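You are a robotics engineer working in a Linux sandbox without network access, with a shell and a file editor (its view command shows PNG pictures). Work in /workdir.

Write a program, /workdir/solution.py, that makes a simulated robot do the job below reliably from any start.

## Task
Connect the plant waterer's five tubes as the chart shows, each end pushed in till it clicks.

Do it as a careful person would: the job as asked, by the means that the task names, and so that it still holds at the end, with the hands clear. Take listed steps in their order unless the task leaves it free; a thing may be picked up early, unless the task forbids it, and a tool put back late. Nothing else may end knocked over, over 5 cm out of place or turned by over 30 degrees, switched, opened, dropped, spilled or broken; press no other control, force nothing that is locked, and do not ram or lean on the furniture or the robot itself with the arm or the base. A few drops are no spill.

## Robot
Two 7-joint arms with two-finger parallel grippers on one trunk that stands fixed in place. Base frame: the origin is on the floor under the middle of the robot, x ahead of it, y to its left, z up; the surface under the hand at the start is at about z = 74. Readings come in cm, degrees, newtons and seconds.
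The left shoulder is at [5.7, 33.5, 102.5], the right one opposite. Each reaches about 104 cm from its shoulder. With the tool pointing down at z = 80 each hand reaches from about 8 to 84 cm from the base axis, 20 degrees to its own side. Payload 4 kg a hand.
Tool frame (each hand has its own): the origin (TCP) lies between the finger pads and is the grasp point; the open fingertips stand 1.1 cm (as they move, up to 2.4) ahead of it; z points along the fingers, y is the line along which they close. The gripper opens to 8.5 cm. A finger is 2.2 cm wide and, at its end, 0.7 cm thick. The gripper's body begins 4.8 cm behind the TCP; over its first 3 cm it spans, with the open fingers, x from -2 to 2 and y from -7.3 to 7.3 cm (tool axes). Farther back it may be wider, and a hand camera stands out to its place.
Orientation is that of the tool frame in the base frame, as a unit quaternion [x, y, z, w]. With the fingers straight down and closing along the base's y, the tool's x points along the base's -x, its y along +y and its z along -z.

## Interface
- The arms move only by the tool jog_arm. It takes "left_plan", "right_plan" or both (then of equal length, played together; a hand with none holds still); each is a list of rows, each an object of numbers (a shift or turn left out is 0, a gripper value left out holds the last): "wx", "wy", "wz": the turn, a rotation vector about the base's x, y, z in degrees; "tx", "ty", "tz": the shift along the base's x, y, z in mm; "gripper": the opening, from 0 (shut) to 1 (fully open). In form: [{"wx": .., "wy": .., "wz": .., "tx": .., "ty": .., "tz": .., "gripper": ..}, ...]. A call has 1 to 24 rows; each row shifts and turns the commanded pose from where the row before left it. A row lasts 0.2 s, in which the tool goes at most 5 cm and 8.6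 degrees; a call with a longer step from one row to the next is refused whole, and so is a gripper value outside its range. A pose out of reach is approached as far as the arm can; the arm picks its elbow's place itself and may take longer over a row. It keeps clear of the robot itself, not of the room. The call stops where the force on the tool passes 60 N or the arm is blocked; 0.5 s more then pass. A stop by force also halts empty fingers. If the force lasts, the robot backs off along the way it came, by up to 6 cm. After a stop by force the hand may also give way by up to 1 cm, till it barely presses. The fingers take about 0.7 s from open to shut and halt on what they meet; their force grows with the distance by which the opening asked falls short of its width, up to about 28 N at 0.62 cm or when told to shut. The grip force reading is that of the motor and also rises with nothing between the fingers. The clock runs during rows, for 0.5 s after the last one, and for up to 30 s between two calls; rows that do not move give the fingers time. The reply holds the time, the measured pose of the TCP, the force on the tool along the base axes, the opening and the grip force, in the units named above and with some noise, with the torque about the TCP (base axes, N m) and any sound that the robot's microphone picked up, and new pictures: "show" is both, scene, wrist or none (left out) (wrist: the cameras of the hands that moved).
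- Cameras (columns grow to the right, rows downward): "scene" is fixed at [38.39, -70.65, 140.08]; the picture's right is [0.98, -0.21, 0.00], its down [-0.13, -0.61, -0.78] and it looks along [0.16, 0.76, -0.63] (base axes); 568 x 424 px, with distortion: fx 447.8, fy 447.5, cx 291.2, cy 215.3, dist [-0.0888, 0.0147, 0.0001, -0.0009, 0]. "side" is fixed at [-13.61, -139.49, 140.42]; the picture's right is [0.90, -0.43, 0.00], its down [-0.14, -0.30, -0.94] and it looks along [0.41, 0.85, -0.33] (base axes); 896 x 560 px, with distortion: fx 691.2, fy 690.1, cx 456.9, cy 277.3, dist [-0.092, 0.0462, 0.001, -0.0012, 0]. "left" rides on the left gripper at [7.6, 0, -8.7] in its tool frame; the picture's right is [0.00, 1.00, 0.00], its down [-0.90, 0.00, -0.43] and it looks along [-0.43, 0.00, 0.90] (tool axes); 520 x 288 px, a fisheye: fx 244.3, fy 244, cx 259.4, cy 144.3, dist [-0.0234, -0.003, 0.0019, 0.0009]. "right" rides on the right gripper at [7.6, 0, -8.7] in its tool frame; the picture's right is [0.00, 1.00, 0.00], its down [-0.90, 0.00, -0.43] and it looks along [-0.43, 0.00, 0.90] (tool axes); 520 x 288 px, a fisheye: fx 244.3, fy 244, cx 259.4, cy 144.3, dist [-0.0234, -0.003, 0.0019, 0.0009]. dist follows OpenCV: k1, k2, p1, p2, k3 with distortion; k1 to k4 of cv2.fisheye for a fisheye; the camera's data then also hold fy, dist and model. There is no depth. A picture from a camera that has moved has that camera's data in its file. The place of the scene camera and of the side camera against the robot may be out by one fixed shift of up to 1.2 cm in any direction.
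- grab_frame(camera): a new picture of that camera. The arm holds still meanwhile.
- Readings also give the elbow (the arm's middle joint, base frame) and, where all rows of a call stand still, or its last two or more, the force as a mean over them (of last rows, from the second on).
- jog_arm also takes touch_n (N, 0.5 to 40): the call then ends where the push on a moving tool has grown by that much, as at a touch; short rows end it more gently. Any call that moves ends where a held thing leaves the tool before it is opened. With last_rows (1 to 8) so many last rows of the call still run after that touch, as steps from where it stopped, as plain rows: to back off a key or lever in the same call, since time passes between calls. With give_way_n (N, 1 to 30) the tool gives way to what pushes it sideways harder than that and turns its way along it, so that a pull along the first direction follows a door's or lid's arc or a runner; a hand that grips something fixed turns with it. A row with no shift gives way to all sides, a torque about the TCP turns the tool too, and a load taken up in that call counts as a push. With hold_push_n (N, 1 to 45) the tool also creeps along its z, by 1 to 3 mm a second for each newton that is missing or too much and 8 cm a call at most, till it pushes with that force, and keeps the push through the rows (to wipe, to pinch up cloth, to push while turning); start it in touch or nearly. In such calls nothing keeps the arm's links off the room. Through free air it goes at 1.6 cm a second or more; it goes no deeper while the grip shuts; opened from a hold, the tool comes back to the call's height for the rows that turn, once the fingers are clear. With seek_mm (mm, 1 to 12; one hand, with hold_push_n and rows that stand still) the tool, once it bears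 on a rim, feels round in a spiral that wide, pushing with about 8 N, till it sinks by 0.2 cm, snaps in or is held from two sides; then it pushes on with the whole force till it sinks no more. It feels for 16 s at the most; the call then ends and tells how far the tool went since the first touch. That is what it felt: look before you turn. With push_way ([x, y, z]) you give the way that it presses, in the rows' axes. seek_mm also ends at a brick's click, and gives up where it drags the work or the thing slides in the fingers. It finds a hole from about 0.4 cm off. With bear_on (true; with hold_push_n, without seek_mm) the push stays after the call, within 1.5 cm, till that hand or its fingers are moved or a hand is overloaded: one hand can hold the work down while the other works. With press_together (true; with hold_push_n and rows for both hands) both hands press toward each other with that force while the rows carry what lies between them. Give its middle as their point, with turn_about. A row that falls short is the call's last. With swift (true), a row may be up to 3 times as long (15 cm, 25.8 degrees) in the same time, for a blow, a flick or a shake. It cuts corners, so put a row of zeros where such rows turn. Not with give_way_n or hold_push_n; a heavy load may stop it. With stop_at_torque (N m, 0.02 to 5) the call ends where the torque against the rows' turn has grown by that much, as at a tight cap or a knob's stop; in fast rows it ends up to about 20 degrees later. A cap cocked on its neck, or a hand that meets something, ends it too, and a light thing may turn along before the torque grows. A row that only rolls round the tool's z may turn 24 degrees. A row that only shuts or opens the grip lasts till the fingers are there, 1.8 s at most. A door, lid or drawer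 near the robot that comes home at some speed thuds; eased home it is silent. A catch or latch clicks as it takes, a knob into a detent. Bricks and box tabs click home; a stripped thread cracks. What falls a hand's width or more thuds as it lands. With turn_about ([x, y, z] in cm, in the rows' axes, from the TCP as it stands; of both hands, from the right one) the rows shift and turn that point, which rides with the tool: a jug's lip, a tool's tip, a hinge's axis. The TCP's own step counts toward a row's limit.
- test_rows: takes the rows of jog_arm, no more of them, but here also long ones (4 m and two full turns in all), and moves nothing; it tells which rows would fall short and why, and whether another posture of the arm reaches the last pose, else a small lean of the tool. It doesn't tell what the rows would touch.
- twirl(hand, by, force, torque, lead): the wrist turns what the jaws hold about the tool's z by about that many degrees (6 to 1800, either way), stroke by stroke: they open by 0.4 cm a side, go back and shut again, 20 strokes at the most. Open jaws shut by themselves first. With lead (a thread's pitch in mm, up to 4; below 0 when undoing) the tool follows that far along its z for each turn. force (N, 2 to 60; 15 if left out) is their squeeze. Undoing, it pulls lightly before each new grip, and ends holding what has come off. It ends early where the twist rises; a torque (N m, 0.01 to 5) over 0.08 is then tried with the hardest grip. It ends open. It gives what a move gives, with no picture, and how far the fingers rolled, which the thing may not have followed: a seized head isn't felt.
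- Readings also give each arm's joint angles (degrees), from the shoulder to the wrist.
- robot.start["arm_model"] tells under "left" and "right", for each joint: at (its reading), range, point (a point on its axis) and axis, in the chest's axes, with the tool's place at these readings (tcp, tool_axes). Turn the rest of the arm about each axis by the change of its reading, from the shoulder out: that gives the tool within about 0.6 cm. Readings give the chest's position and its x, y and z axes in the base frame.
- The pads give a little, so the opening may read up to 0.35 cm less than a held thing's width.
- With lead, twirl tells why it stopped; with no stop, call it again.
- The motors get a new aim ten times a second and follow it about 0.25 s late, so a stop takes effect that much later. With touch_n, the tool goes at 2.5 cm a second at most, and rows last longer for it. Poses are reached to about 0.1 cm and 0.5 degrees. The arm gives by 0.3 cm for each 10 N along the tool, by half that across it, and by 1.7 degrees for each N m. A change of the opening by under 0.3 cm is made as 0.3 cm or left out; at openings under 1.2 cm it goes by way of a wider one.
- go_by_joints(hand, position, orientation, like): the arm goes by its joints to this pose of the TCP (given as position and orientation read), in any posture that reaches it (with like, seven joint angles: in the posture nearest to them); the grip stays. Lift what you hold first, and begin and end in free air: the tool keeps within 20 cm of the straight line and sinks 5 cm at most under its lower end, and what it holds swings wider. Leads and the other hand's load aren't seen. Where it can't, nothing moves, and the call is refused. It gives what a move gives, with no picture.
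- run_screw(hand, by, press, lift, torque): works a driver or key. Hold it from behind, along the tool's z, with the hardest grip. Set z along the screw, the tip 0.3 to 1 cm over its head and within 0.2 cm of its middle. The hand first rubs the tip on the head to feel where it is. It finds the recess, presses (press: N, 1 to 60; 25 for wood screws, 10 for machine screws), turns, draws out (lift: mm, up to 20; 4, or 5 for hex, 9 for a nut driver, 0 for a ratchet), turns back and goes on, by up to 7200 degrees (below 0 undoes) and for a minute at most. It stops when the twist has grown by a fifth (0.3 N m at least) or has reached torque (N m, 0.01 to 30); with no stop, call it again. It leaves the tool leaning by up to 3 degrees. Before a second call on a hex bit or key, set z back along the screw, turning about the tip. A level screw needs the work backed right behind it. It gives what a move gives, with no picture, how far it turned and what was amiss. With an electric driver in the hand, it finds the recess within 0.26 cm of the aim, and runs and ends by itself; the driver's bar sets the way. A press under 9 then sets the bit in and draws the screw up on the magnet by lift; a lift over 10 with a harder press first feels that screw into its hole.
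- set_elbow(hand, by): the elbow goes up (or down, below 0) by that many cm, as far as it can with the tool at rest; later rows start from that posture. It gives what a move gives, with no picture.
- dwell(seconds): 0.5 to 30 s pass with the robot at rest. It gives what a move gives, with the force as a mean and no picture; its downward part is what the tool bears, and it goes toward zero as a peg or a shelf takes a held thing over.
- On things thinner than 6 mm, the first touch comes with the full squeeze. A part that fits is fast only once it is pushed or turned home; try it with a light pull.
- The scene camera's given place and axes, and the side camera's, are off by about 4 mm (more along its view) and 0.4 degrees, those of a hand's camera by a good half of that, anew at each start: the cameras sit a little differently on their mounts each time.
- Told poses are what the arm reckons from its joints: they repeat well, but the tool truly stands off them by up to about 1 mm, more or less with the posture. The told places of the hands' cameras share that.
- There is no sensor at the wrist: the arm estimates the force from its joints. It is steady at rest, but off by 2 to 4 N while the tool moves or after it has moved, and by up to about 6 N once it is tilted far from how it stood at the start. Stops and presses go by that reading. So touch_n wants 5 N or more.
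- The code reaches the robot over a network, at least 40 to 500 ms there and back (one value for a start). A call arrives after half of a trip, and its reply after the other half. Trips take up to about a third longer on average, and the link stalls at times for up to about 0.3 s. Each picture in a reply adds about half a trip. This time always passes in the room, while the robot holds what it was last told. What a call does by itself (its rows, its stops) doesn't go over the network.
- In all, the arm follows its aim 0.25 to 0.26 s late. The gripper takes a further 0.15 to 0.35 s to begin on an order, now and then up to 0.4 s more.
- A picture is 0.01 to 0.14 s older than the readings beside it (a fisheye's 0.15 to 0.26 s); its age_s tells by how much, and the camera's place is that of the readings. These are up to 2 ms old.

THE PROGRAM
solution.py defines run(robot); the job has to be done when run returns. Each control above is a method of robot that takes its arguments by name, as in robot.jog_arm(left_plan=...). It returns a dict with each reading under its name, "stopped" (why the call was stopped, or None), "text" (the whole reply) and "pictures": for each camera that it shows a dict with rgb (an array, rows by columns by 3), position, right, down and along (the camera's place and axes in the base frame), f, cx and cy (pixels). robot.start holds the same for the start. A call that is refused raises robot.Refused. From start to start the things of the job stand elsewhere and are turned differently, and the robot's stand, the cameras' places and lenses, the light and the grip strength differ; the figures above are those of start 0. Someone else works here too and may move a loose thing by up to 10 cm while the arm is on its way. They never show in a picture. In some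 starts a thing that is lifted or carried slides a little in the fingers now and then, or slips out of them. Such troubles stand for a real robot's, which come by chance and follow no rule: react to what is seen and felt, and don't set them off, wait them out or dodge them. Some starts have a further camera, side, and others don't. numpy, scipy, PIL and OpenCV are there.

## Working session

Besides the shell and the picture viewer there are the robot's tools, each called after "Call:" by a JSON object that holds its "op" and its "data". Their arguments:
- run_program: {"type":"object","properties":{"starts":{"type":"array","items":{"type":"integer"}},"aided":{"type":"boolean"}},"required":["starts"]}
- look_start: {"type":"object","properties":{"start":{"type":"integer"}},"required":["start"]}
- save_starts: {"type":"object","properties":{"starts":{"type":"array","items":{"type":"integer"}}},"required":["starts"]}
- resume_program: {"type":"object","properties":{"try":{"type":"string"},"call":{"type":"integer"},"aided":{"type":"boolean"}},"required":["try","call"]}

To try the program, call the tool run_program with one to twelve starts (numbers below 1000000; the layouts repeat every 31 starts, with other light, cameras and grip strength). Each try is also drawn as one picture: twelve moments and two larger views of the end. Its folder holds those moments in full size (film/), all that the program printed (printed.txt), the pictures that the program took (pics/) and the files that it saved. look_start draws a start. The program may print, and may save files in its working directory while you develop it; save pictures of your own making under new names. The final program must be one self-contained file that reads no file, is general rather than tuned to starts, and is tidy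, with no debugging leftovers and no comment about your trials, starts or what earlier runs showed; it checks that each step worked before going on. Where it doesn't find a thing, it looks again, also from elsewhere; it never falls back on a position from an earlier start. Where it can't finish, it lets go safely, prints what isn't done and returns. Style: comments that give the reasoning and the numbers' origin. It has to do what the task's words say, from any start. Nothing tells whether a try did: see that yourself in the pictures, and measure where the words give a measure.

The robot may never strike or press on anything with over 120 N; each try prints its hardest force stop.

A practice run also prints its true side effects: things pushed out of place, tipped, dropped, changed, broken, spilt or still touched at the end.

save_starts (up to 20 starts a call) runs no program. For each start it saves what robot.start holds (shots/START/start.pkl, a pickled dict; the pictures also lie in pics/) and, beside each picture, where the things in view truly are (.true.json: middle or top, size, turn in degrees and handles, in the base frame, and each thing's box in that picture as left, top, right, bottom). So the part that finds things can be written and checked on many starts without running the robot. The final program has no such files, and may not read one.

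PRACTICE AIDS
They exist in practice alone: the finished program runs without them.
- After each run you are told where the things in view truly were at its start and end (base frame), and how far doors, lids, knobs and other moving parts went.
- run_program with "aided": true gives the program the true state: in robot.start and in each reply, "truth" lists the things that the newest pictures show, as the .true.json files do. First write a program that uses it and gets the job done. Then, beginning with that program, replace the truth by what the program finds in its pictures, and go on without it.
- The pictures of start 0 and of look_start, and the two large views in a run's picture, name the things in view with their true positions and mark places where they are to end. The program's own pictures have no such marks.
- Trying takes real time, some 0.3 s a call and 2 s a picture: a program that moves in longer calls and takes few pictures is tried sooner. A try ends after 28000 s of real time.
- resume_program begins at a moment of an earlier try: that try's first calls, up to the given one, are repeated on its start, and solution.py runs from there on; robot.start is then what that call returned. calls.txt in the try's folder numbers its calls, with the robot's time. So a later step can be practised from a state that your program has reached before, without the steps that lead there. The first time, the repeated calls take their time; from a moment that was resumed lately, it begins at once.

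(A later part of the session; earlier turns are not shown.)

View /workdir/tmp/a.png

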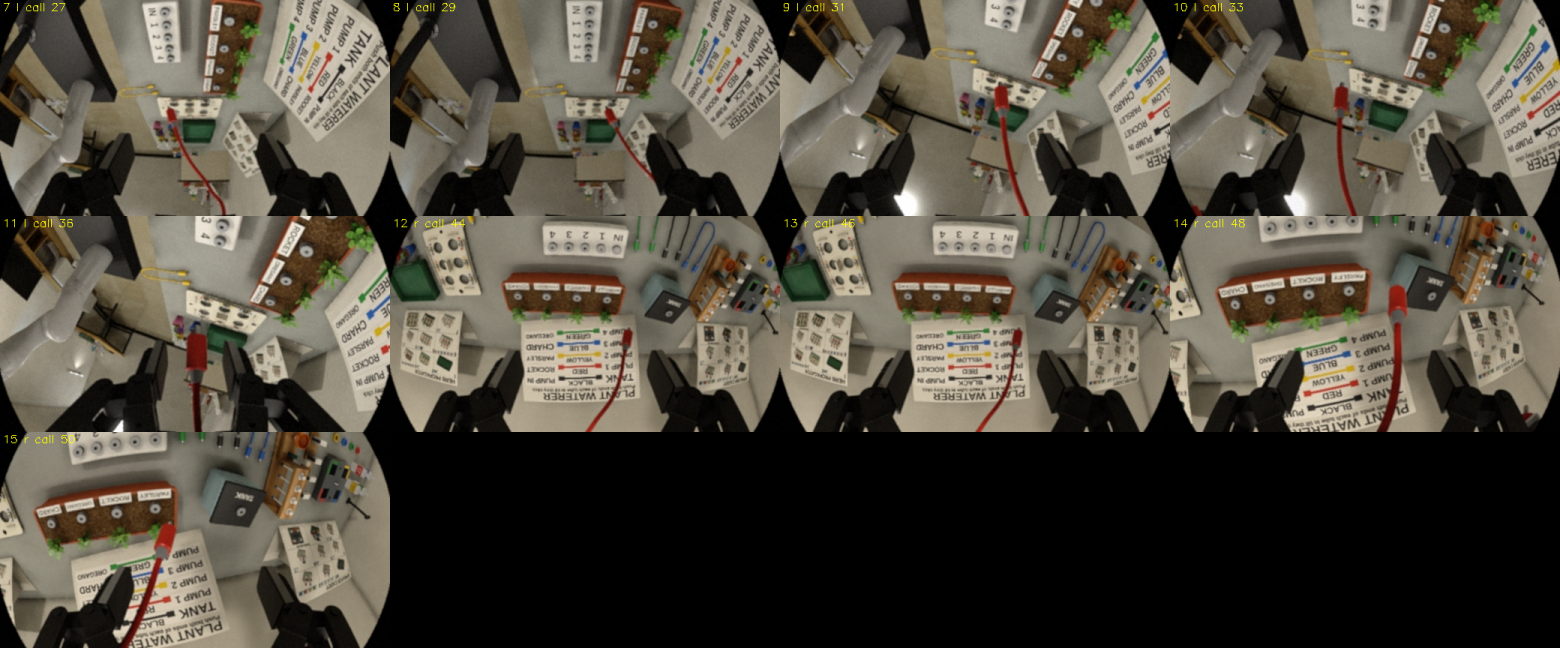

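```bash
cd /workdir && ls && wc -l src/*.py dev.py && cat src/a_base.py src/c_motion.py
```

```text
__pycache__
calls.py
dev.py
e1.py
e2.py
e3.py
e4.py
e5.py
frames.py
lib.py
load.py
mk.sh
montage.py
ortho.py
pics
pr.sh
replay.py
rod.py
runs
series.py
shots
solution.py
src
start0
t1.py
t10.py
t11.py
t12.py
t13.py
t14.py
t15.py
t16.py
t17.py
t18.py
t19.py
t2.py
t20.py
t3.py
t4.py
t5.py
t6.py
t7.py
t8.py
t9.py
tmp
truth.py
   75 src/a_base.py
  419 src/b_vision.py
  220 src/c_motion.py
  268 src/d_task.py
   32 dev.py
 1014 total
import cv2
import numpy as np
from scipy import ndimage
from scipy.optimize import least_squares
from scipy.spatial import cKDTree
from scipy.spatial.transform import Rotation

X, Y, Z = np.eye(3)
TABLE = 74.0
FULL_OPENING = 8.5
CAMERA = np.array([7.6, 0.0, -8.7])     # a hand's camera in its tool's frame

# A plug, measured in close pictures: a coloured barrel, a steel spigot ahead of it and a grey
# cone behind it. Its place is the barrel's middle, its axis points to the spigot.
BARREL_R, BARREL_HALF = 0.7, 1.3
SPIGOT, CONE, CONE_R = 0.8, 0.8, 0.5
RIM = 1.22      # the barrel's edges are rounded, so its rims show this far from its middle
TUBE_R = 0.25
# A port is an upright grey boss with a dark mouth. Its place is the middle of its top.
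BOSS_R, BOSS_HEIGHT, MOUTH_R = 1.1, 1.2, 0.3

# Shares of red, green and blue in the tubes' colours once the table is balanced to grey.
HUES = {"red": (0.60, 0.215, 0.185), "yellow": (0.487, 0.417, 0.096),
        "blue": (0.157, 0.29, 0.553), "green": (0.235, 0.50, 0.265)}


def unit(v):
    v = np.asarray(v, float)
    return v / np.maximum(np.linalg.norm(v, axis=-1, keepdims=True), 1e-9)


def dist(a, b):
    return float(np.linalg.norm(np.asarray(a) - b))


def turn(axis, degrees):
    return Rotation.from_rotvec(unit(axis) * np.radians(degrees)).as_matrix()


def heading(azimuth):
    """The level unit vector at this azimuth (0 ahead, 90 to the robot's left)."""
    return np.array([np.cos(np.radians(azimuth)), np.sin(np.radians(azimuth)), 0.0])


def azimuth_of(v):
    return float(np.degrees(np.arctan2(v[1], v[0])))


def angle_between(a, b):
    return float(np.degrees(np.arccos(np.clip(unit(a) @ unit(b), -1, 1))))


def wrap(degrees):
    return (degrees + 180) % 360 - 180


def ramp(x, low, high):
    """0 at low, 1 at high and straight in between; high may be the smaller one."""
    return np.clip((x - low) / (high - low), 0, 1)


def grid(low, high, step):
    """Points that fill a box, as an array of shape (nx, ny, nz, 3)."""
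    steps = np.broadcast_to(step, 3)
    axes = [np.arange(a, b + 1e-6, s) for a, b, s in zip(low, high, steps)]
    return np.stack(np.meshgrid(*axes, indexing="ij"), -1)


def directions(middle, spread, step):
    """Unit vectors about step degrees apart that lie within spread degrees of middle."""
    count = int(41253 / step ** 2)                   # a sphere has 41253 square degrees
    k = np.arange(count) + 0.5
    z, a = 1 - 2 * k / count, k * np.pi * (3 - 5 ** 0.5)
    v = np.stack([np.sqrt(1 - z * z) * np.cos(a), np.sqrt(1 - z * z) * np.sin(a), z], -1)
    return v[v @ unit(middle) >= np.cos(np.radians(spread))]


# ---------------------------------------------------------------------------- moving

DOWN = np.diag([-1.0, 1.0, -1.0])   # fingers down, camera toward the robot


def tool_axes(camera_azimuth, tilt=0.0, lean_azimuth=None):
    """The hand with its camera toward one azimuth, leaning by tilt toward that or another one."""
    lean = camera_azimuth if lean_azimuth is None else lean_azimuth
    return turn(heading(lean + 90), tilt) @ turn(Z, camera_azimuth - 180) @ DOWN


def lean_and_spin(axes):
    """Splits an orientation into a lean (a level rotation vector) and the camera's azimuth."""
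    up = -axes[:, 2]
    lean = unit(np.cross(Z, up)) * np.arccos(np.clip(up[2], -1, 1))
    return lean, azimuth_of(Rotation.from_rotvec(-lean).apply(axes[:, 0]))


def finger_bodies(opening):
    """Corners of boxes that hold the fingers and their links, in the tool's frame."""
    tip, half = 2.4 - 1.3 * (opening / FULL_OPENING) ** 2, opening / 2
    # Each end of a box: its z, its half width along x, and from where to where it spans y.
    finger = ((tip, 1.15, half, half + 0.8), (tip - 3.8, 1.4, half, half + 1.5))
    links = ((tip - 3.8, 1.9, half, half + 3.3), (-8.0, 3.0, min(half, 1.0), 7.5))
    return [np.array([[x * width, sign * y, z] for z, width, *span in body for x in (-1, 1) for y in span])
            for body in (finger, links) for sign in (1, -1)]


class Leg:
    """A stretch of a hand's way: straight, with lean and spin changing evenly."""

    def __init__(self, start, end, extra_spin=0):
        self.start, self.end = start, end
        self.lean, self.spin = lean_and_spin(start[1])
        lean, spin = lean_and_spin(end[1])
        self.more_lean, self.more_spin = lean - self.lean, wrap(spin - self.spin) + extra_spin
        self.length = dist(start[0], end[0])
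        self.angle = np.hypot(np.degrees(np.linalg.norm(self.more_lean)), self.more_spin)

    def pose(self, share):
        lean = Rotation.from_rotvec(self.lean + share * self.more_lean).as_matrix()
        return (self.start[0] + share * (self.end[0] - self.start[0]),
                lean @ tool_axes(self.spin + share * self.more_spin))

    def rows(self, shares):
        poses = [self.pose(s) for s in shares]
        steps = [np.r_[10 * (b[0] - a[0]), Rotation.from_matrix(b[1] @ a[1].T).as_rotvec(degrees=True)]
                 for a, b in zip(poses, poses[1:])]
        return [dict(zip(("tx", "ty", "tz", "wx", "wy", "wz"), map(float, s))) for s in steps]


class Arm:
    """One arm: its last readings, and a model of how its joints will move."""

    def __init__(self, name, start):
        self.name, self.side = name, 1 if name == "left" else -1
        model = start["arm_model"][name]
        chest, origin = np.array(start["chest axes"]).T, np.array(start["chest position"])
        self.zero, self.limit = np.array(model["at"]), np.array(model["range"])
        self.points = np.array(model["point"]) @ chest.T + origin
        self.hinges = unit(np.array(model["axis"]) @ chest.T)
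        self.tool = chest @ model["tcp"] + origin, chest @ np.array(model["tool_axes"]).T
        self.read(start)
        self.grey = None            # the table's colour to its camera
        self.mount = np.zeros(3)    # how far that camera sits off its told place
        self.held = None            # the plug between its fingers, in the tool's frame

    def read(self, reply):
        self.place = np.array(reply[self.name + "_position"], float)
        self.axes = Rotation.from_quat(reply[self.name + "_orientation"]).as_matrix()
        self.joints = np.array(reply[self.name + "_joint angles"], float)
        self.force = np.array(reply.get(self.name + "_mean force", reply[self.name + "_contact_force"]))
        self.opening = reply[self.name + "_width"]

    @property
    def pose(self):
        return self.place, self.axes

    def forward(self, joints):
        """The tool's place and axes, and each joint's point and axis."""
        turns = Rotation.from_rotvec(self.hinges * np.radians(joints - self.zero)[:, None]).as_matrix()
        axes, shift, points, hinges = np.eye(3), np.zeros(3), [], []
        for point, hinge, own in zip(self.points, self.hinges, turns):
            points.append(axes @ point + shift)
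            hinges.append(axes @ hinge)
            shift, axes = shift + axes @ (point - own @ point), axes @ own
        return axes @ self.tool[0] + shift, axes @ self.tool[1], np.array(points), np.array(hinges)

    def follow(self, leg):
        """The joints after a leg, and the strain on it: how far the tool misses (cm) and a
        twentieth of the degrees by which joints want to pass their stops.

        Like the robot, it takes the least joint motion and holds a joint at its stop.
        """
        count, joints, worst, excess = int(max(leg.length / 4, leg.angle / 10)) + 1, self.joints, 0.0, 0.0
        for k in range(1, count + 1):
            goal, goal_axes = leg.pose(k / count)
            for attempt in range(4):
                place, axes, points, hinges = self.forward(joints)
                miss = np.r_[(goal - place) / 20, Rotation.from_matrix(goal_axes @ axes.T).as_rotvec()]
                if attempt == 3 or np.linalg.norm(miss) < 0.003:
                    break
                slopes = np.r_[np.cross(hinges, place - points).T / 20, hinges.T]
                for _ in range(2):
                    step = np.degrees(slopes.T @ np.linalg.solve(slopes @ slopes.T + 1e-3 * np.eye(6), miss))
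                    moved = np.clip(joints + step, self.limit[:, 0] + 1, self.limit[:, 1] - 1)
                    excess += abs(joints + step - moved).sum()
                    slopes = slopes * (moved == joints + step)
                joints = moved
            worst = max(worst, 20 * np.linalg.norm(miss))
        return joints, worst + excess / 20

    def leg_to(self, pose, may_unwind=True):
        """The leg to a pose. The last joint can't pass its stop, so the hand may have to spin
        the long way round."""
        leg = Leg(self.pose, pose)
        if may_unwind:
            strain = self.follow(leg)[1]
            if strain > 0.8:
                other = Leg(self.pose, pose, -360 * np.sign(leg.more_spin))
                if self.follow(other)[1] + 0.5 < strain:
                    return other
        return leg

    def elbow_out(self, joints):
        """How far the elbow stands to the arm's own side of the upright plane through shoulder
        and wrist."""
        points = self.forward(joints)[2]
        return self.side * (points[3] - points[1]) @ unit(np.cross(Z, points[5] - points[1]))

    def posture(self, pose):
        """Joints for a pose with the elbow up and 8 cm outward, where the arms keep apart."""
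        def misses(joints):
            place, axes = self.forward(joints)[:2]
            return np.r_[place - pose[0], 20 * Rotation.from_matrix(axes @ pose[1].T).as_rotvec(),
                         0.05 * (self.elbow_out(joints) - 8)]

        bounds = self.limit[:, 0] + 4, self.limit[:, 1] - 4
        fits = [least_squares(misses, [0, 35, -30, 85, 10, 70, last], bounds=bounds, max_nfev=40)
                for last in (-120, 0, 120)]
        return min(fits, key=lambda fit: fit.cost + 1e-7 * np.sum(fit.x[:3] ** 2)).x

    def to_room(self, plug):
        return Plug(self.place + self.axes @ plug.place, self.axes @ plug.axis, plug.score)

    def to_tool(self, plug):
        return Plug((plug.place - self.place) @ self.axes, plug.axis @ self.axes, plug.score)


class Mishap(Exception):
    """A step didn't work out; the text says how."""


class Rig:
    """The robot with both arms and their cameras."""

    def __init__(self, robot):
        self.robot = robot
        self.clicks = 0
        self.arms = self.left, self.right = Arm("left", robot.start), Arm("right", robot.start)

    def other(self, arm):
        return self.right if arm is self.left else self.left

    def call(self, control, **arguments):
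        reply = getattr(self.robot, control)(**arguments)
        for arm in self.arms:
            arm.read(reply)
        self.clicks += any(line.startswith("heard") and ("snap" in line or "click" in line)
                           for line in reply["text"].splitlines())
        return reply

    def jog(self, plans, **options):
        return self.call("jog_arm", **{arm.name + "_plan": rows for arm, rows in plans.items()}, **options)

    def move(self, goals, speed=4.5, opening=None, may_unwind=True, **options):
        """Takes hands to poses together. speed is in cm a row; the first and last rows are shorter."""
        legs = {arm: arm.leg_to(pose, may_unwind) for arm, pose in goals.items()}
        # The robot takes 8.6 degrees a row at most.
        need = max(max(leg.length / speed, leg.angle / min(8.2, 3 * speed)) for leg in legs.values())
        sizes = np.r_[0.5, np.ones(max(int(np.ceil(need - 1)), 0)), 0.5]
        shares = np.r_[0, np.cumsum(sizes) / sizes.sum()]
        plans = {arm: leg.rows(shares) for arm, leg in legs.items()}
        for arm, width in (opening or {}).items():
            plans[arm][0]["gripper"] = width / FULL_OPENING
        for k in range(0, len(sizes), 24):
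            reply = self.jog({arm: rows[k:k + 24] for arm, rows in plans.items()}, **options)
            if reply["stopped"]:
                break
        return reply

    def travel(self, arm, pose, opening):
        """Takes an empty hand through free air, and mends the arm's posture if that has drifted."""
        joints, strain = arm.follow(arm.leg_to(pose))
        if strain > 0.8 or abs(arm.elbow_out(joints) - 8) > 5 or joints[1] < 0:
            try:
                self.call("go_by_joints", hand=arm.name, position=pose[0].tolist(),
                          orientation=Rotation.from_matrix(pose[1]).as_quat().tolist(),
                          like=arm.posture(pose).tolist())
            except self.robot.Refused as refusal:
                dbg('refused', refusal)
                pass                # the rows below then take it there in its present posture
        self.move({arm: pose}, opening={arm: opening})

    def grip(self, arm, width):
        return self.jog({arm: [{"gripper": width / FULL_OPENING}]})

    def wait(self, seconds):
        return self.call("dwell", seconds=seconds)

    def bare_look(self, arm):
        return View(self.robot.grab_frame(camera=arm.name)["pictures"][arm.name], arm.grey, arm.axes @ arm.mount)

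    def look(self, arm):
        view = self.bare_look(arm)
        for corners in finger_bodies(arm.opening):
            view.hide(arm.place + corners @ arm.axes.T)
        return view
```

```bash
cd /workdir && cat src/d_task.py dev.py mk.sh pr.sh
```

```text
# ---------------------------------------------------------------------------- the job

# The chart: each tube's port on the pump, the part and port at its far end, and the hand that
# serves the pump. The other hand comes from its own side, so the inner ports go first.
CHART = {"red": ("1", "trough", "ROCKET", "right"), "yellow": ("2", "trough", "PARSLEY", "right"),
         "green": ("4", "trough", "OREGANO", "left"), "blue": ("3", "trough", "CHARD", "left"),
         "black": ("IN", "tank", "TANK", "right")}

SLANT = 35.0
HOLD = np.array([0.15, 0.0, 1.95])
ACROSS = Plug([0, 0, 2.0], -X)
LEVEL = np.array([heading(a) for a in range(0, 360, 10)])
LYING = TABLE + BARREL_R


def slant_pose(plug, azimuth, slant=SLANT):
    out = unit(heading(azimuth) - heading(azimuth) @ plug.axis * plug.axis)
    cos, sin = np.cos(np.radians(slant)), np.sin(np.radians(slant))
    x, z = sin * plug.axis + cos * out, cos * plug.axis - sin * out
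    axes = np.column_stack([x, np.cross(z, x), z])
    return plug.place - axes @ HOLD, axes


def shifted(pose, offset):
    """The pose moved along its own axes."""
    return pose[0] + pose[1] @ offset, pose[1]


class Job(Rig):
    def __init__(self, robot):
        super().__init__(robot)
        self.parts = make_parts()
        self.todo = list(CHART)
        self.colour = self.near = self.far = None

    def choose(self, colour):
        self.colour = colour
        self.near = self.left if CHART[colour][3] == "left" else self.right
        self.far = self.other(self.near)

    def home(self, arm):
        return 180 - 5 * arm.side if arm is self.near else 92 * arm.side

    def survey(self):
        shots = {arm: [] for arm in self.arms}
        for arm in self.arms:
            self.travel(arm, (np.array([38, 16 * arm.side, 109.0]), tool_axes(180)), FULL_OPENING)
        for tilt in (0, 22):
            self.move({arm: (np.array([38, 16 * arm.side, 109.0]), tool_axes(180, tilt)) for arm in self.arms})
            for arm in self.arms:
                shots[arm].append((self.bare_look(arm), arm.pose))
                arm.grey = shots[arm][0][0].grey
        views = []
        for arm in self.arms:
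            arm.mount, share = find_mount(*zip(*shots[arm]))
            dbg('mount', arm.mount, share)
            for view, (place, axes) in shots[arm]:
                view.eye += axes @ arm.mount
                for corners in finger_bodies(FULL_OPENING):
                    view.hide(place + corners @ axes.T)
                views.append(view)
        pump = self.parts["pump"]
        score, pump.place, pump.yaw = pump.match(views, (25, -25), (65, 25))
        dbg('pump', score, pump.place, pump.yaw)
        for name, low, high in (("trough", (5, -16), (24, 8)), ("tank", (3, 10), (27, 36))):
            part = self.parts[name]
            score, part.place, part.yaw = part.match(views, pump.place[:2] + low, pump.place[:2] + high)
            dbg(name, score, part.place, part.yaw)

    def park(self, arm):
        self.travel(arm, (np.array([42, 27 * arm.side, 114.0]), tool_axes(self.home(arm), 20)), FULL_OPENING)

    def look_over(self, arm):
        middle = self.parts["pump"].place * [1, 1, 0] + [0, 20 * arm.side, LYING]
        self.travel(arm, (middle + [-9, 0, 28], tool_axes(180)), FULL_OPENING)
        return self.look(arm), middle

    def next_tube(self):
        arm = self.right if self.todo[0] in ("red", "yellow") else self.left
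        view, middle = self.look_over(arm)
        places = grid(middle - [22, 16, 0], middle + [18, 16, 0], 0.15).reshape(-1, 3)
        found = {c: find_plugs([view], c, places, LEVEL, 3) for c in self.todo}
        found = {c: plugs for c, plugs in found.items() if plugs and plugs[0].score > 0.6}
        if not found:
            raise Mishap("no plug in sight")
        under = {c: lies_under(view, c, [o for o in found if o != c], places - 0.3 * Z) if len(found) > 1 else 0
                 for c in found}
        dbg('found', {c: [(p.place[:2], round(p.score, 2), round(crowding(view, p), 2)) for p in found[c]] for c in found}, under)
        colour = min(found, key=lambda c: max(under[c], 0.45))
        self.choose(colour)
        return arm, max(found[colour], key=lambda p: min(p.score, 0.9) - 1.5 * crowding(view, p))

    def pick_up(self, arm, plug):
        self.park(self.other(arm))
        pose, views = (plug.place + 2.0 * Z, tool_axes(azimuth_of(-plug.axis))), []
        self.move({arm: shifted(pose, [0, 0, -24])}, opening={arm: 2.8})
        for side in (2.5, -2.5):
            self.move({arm: shifted(pose, [0, side, -8])})
            views.append(self.look(arm))
        plugs = find_plugs(views, self.colour, grid(plug.place - [1.5, 1.5, 0.4], plug.place + [1.5, 1.5, 1.6], 0.15),
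                           directions(plug.axis, 30, 8), 1)
        if not plugs:
            raise Mishap("the plug isn't where it was")
        plug = refine_plug(views, self.colour, plugs[0])
        if plug.place[2] < LYING + 0.25:
            plug = refine_plug(views, self.colour, Plug([*plugs[0].place[:2], LYING], plug.axis), (0.6, 0.6, 0.03))
        dbg('near', plugs[0].score, plug.place, plug.axis, plug.score, 'true', true_near(self.colour, plug.place))
        pose = np.r_[plug.place[:2], max(plug.place[2] - 0.3, LYING) + 2.0], tool_axes(azimuth_of(-plug.axis))
        self.move({arm: shifted(pose, [0, 0, -2.5])})
        self.move({arm: pose}, speed=0.5, touch_n=12)
        self.grip(arm, 0)
        dbg('picked', state(arm), true_held(self.colour, arm))
        if not 1.2 < arm.opening < 1.6:
            self.grip(arm, 2.8)
            raise Mishap("the fingers missed the plug")
        arm.held = ACROSS
        self.move({arm: shifted(pose, [0, 0, -26])}, speed=3)
        self.move({arm: (np.array([40, 24 * arm.side, 120.0]), tool_axes(180 + 30 * arm.side, 20, 100 * arm.side))}, speed=3)

    def hanging_pose(self, holder):
        """The holder's pose, the point around which the free plug then hangs, and the way from
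        there back toward the holder."""
        taker = self.other(holder)
        if holder.held is ACROSS:
            back = self.home(taker) - 90 * holder.side
            below = np.array([48.0, 0, 102.5]) if taker is self.far else np.array([52.0, 4 * holder.side, 102.5])
            return (below + 9.2 * heading(back) + 18.8 * Z, tool_axes(back + 180, 30, back)), below, back
        back = self.home(holder) + 10 * np.sign(wrap(self.home(taker) - self.home(holder)))
        below = np.array([47.0, 2 * taker.side, 102.5]) - 4.4 * heading(self.home(taker))
        return (below + 7.6 * heading(back) + 15 * Z, tool_axes(back, -3)), below, back

    def take_hanging(self, arm):
        holder, azimuth, views = self.other(arm), self.home(arm), []
        pose, below, back = self.hanging_pose(holder)
        if dist(pose[0], holder.place) > 1:
            self.move({holder: pose}, speed=3)
        self.check_grips()
        for side in (4, -4):
            self.move({arm: shifted((below + 10.8 * heading(azimuth) + 10 * Z, tool_axes(azimuth, SLANT)), [0, side, 0])},
                      opening={arm: FULL_OPENING})
            if side > 0:
                self.wait(2.0)
            views.append(self.look(arm))
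        dbg('viewed', state(*self.arms), true_held(self.colour, holder))
        self.check_grips()
        box = 4.5 + 3 * abs(heading(azimuth))
        plugs = find_plugs(views, self.colour, grid(below - box, below + box, 0.22), directions(0.32 * heading(back) - Z, 25, 8), 1)
        if not plugs:
            raise Mishap("the hanging plug isn't in sight")
        plug = refine_plug(views, self.colour, plugs[0])
        dbg('hanging', below, plugs[0].score, plug.place, plug.axis, plug.score, 'true', true_near(self.colour, plug.place))
        pose, views = slant_pose(plug, azimuth), []
        for side in (-2.5, 2.5):
            self.move({arm: shifted(pose, [0, side, -6.5])})
            views.append(self.look(arm))
        plugs = find_plugs(views, self.colour, grid(plug.place - 1.2, plug.place + 1.2, 0.15), directions(plug.axis, 15, 5), 1)
        if not plugs:
            raise Mishap("the hanging plug has moved")
        plug = refine_plug(views, self.colour, plugs[0])
        dbg('close', plugs[0].score, plug.place, plug.axis, plug.score, 'true', true_near(self.colour, plug.place))
        pose = slant_pose(plug, azimuth)
        self.move({arm: shifted(pose, [0, 0, -5])}, opening={arm: 4.0})
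        self.move({arm: pose}, speed=1.5)
        again = refine_plug([self.look(arm)], self.colour, plug, (0.5, 0.5, 0.5), 0.05)
        dbg('between', again.place - plug.place, again.score, 'true', true_near(self.colour, plug.place) - plug.place)
        held = arm.to_tool(plug)
        self.grip(arm, 0)
        arm.held = Plug(held.place * [1, 0, 1], held.axis * [1, 0, 1])
        dbg('took', state(arm), arm.held.place, 'true', true_held(self.colour, arm))
        self.check_grips()

    def let_hang(self, arm):
        holder = self.other(arm)
        pose, below, _ = self.hanging_pose(holder)
        out = heading(self.home(arm))
        self.move({holder: pose, arm: (below + 11.5 * out + 5 * Z, arm.axes)}, speed=2, may_unwind=False)
        dbg('swap', state(*self.arms), true_held(self.colour, holder))
        self.check_grips()
        self.grip(arm, FULL_OPENING)
        arm.held = None
        clear = below + 16 * out + 12 * Z + (8 * arm.side * Y if arm is self.near else 0)
        self.move({arm: (clear, arm.axes)})
        self.move({arm: (clear, tool_axes(self.home(arm), 20))})

    def check_grips(self):
        for arm in self.arms:
            if arm.held and not 1.2 < arm.opening < 1.6:
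                arm.held = None
                raise Mishap(f"the plug slipped from the {arm.name} hand")

    def over_port(self, arm, port, height, back=0.0):
        azimuth = 180 + self.parts["pump"].yaw if arm is self.near else 85 * arm.side
        axes = tool_axes(azimuth, SLANT)
        axis = axes @ arm.held.axis
        axes = turn(np.cross(axis, -Z), angle_between(axis, -Z)) @ axes
        return port + height * Z + back * heading(azimuth) - axes @ arm.held.tip, axes

    def plug_in(self):
        inlet, part, outlet, _ = CHART[self.colour]
        ports = {self.far: self.parts[part].port(outlet), self.near: self.parts["pump"].port(inlet)}
        self.move({arm: self.over_port(arm, port, 100 - port[2], 1.5) for arm, port in ports.items()}, speed=2, may_unwind=False)
        dbg('over', state(*self.arms), *[true_held(self.colour, a) for a in self.arms])
        self.check_grips()
        for arm in ports:
            self.look(arm)
        views = {arm: [] for arm in ports}
        for side in (2, -2):
            self.move({arm: shifted(self.over_port(arm, port, 3.5, 1.5), [0, side, 0]) for arm, port in ports.items()},
                      speed=2, may_unwind=False)
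            for arm in ports:
                views[arm].append(self.look(arm))
        for arm in ports:
            place, share = find_port(views[arm], ports[arm], 1.5)
            dbg('port', ports[arm], place, share)
            ports[arm] = place
        for height in (1.0, 0.3, 0.3):
            self.move({arm: self.over_port(arm, port, height) for arm, port in ports.items()}, speed=1, may_unwind=False)
        dbg('hover', state(*self.arms), *[true_held(self.colour, a) for a in self.arms])
        self.check_grips()
        for arm, port in ports.items():
            self.push_home(arm, port)
        for arm in ports:
            self.grip(arm, 3.0)
            arm.held = None
        self.move({arm: shifted(arm.pose, [0, 0, -6]) for arm in ports}, speed=1.5)
        self.move({arm: (np.r_[arm.place[:2], 106.0], arm.axes) for arm in ports})

    def push_home(self, arm, port):
        clicks, rest = self.clicks, arm.force[2]
        for attempt in range(3):
            self.jog({arm: [{"tz": -2.0}] * 16}, touch_n=23)
            dbg('pushed', arm.name, arm.to_room(arm.held).tip - port, arm.force, rest, self.clicks - clicks, true_held(self.colour, arm))
            for _ in range(3):
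                if arm.force[2] - rest > 5:
                    self.jog({arm: [{"tz": 0.2 * (arm.force[2] - rest - 2)}] * 3 + [{}, {}]})
                    dbg('eased', arm.to_room(arm.held).tip - port, arm.force)
            self.check_grips()
            if self.clicks > clicks:
                return
            self.jog({arm: [{}] * 4}, hold_push_n=12, seek_mm=6, push_way=[0, 0, -1])
            dbg('sought', arm.to_room(arm.held).tip - port, arm.force)
        raise Mishap("the plug didn't click")

    def connect(self):
        while True:
            holders = [arm for arm in self.arms if arm.held]
            if not holders:
                self.pick_up(*self.next_tube())
            elif len(holders) == 1:
                self.take_hanging(self.other(holders[0]))
            elif any(arm.held is ACROSS for arm in holders):
                self.let_hang(next(arm for arm in holders if arm.held is ACROSS))
            else:
                self.plug_in()
                self.todo.remove(self.colour)
                dbg('DONE', self.colour)
                for arm in self.arms:
                    self.move({arm: (np.array([42, 22 * arm.side, 114.0]), arm.axes)})
                return


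def run(robot):
    job = Job(robot)
    job.survey()
    while job.todo:
        job.connect()


import pickle, time as _time, traceback
class Spy:
    def __init__(s, robot):
        s._r=robot; s.start=robot.start; s.Refused=robot.Refused; s.log=[('start',{},robot.start)]; s.truth=robot.start.get('truth',[]); s.t=0
    def __getattr__(s,n):
        f=getattr(s._r,n)
        def g(**k):
            r=f(**k); s.log.append((n,k,r)); s.truth=r.get('truth',s.truth); s.t=r.get('time_s',s.t)
            snd=[l for l in r['text'].split('\n') if not l.startswith(('left','right','chest','time_s','taken','stopped'))]
            if n!='test_rows' and (r.get('stopped') or snd): print(f'   [{len(s.log)-1} {s.t}]',n,'stopped:',r.get('stopped'),'|',snd)
            return r
        return g
    def ends(s,col): return [t for t in s.truth if t['name']==col+' tube connector']
    def save(s): pickle.dump(s.log,open('log.pkl','wb'))
np.set_printoptions(precision=2,suppress=True,linewidth=220)
SPY=None
def dbg(*a):
    print(f'[{len(SPY.log)-1} {SPY.t:.0f}s]',*[round(x,2) if isinstance(x,float) else x for x in a])
def true_near(col,p):
    E=SPY.ends(col)
    return np.array(min((e['centre'] for e in E),key=lambda c:dist(c,p))) if E else np.full(3,np.nan)
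def true_held(col,arm): return (true_near(col,arm.place)-arm.place)@arm.axes
def state(*arms): return ' | '.join(f'{a.name[0]} {a.place} F{a.force} w{a.opening} q{a.joints.round().astype(int)}' for a in arms)
_run=run
def run(robot):
    global SPY
    SPY=spy=Spy(robot); t0=_time.time()
    try: _run(spy)
    except Exception: print(traceback.format_exc())
    finally: spy.save(); print(' '*2950); print('real',round(_time.time()-t0),'sim',spy.t,'calls',len(spy.log)-1)
#!/bin/bash
cat src/*.py dev.py "$@" > solution.py; python3 -m py_compile solution.py
#!/bin/bash
# pr.sh RUN [grep pattern]
grep -v '^ *$' runs/$1/printed.txt | grep -E "${2:-.}" | cut -c1-${W:-250}
```

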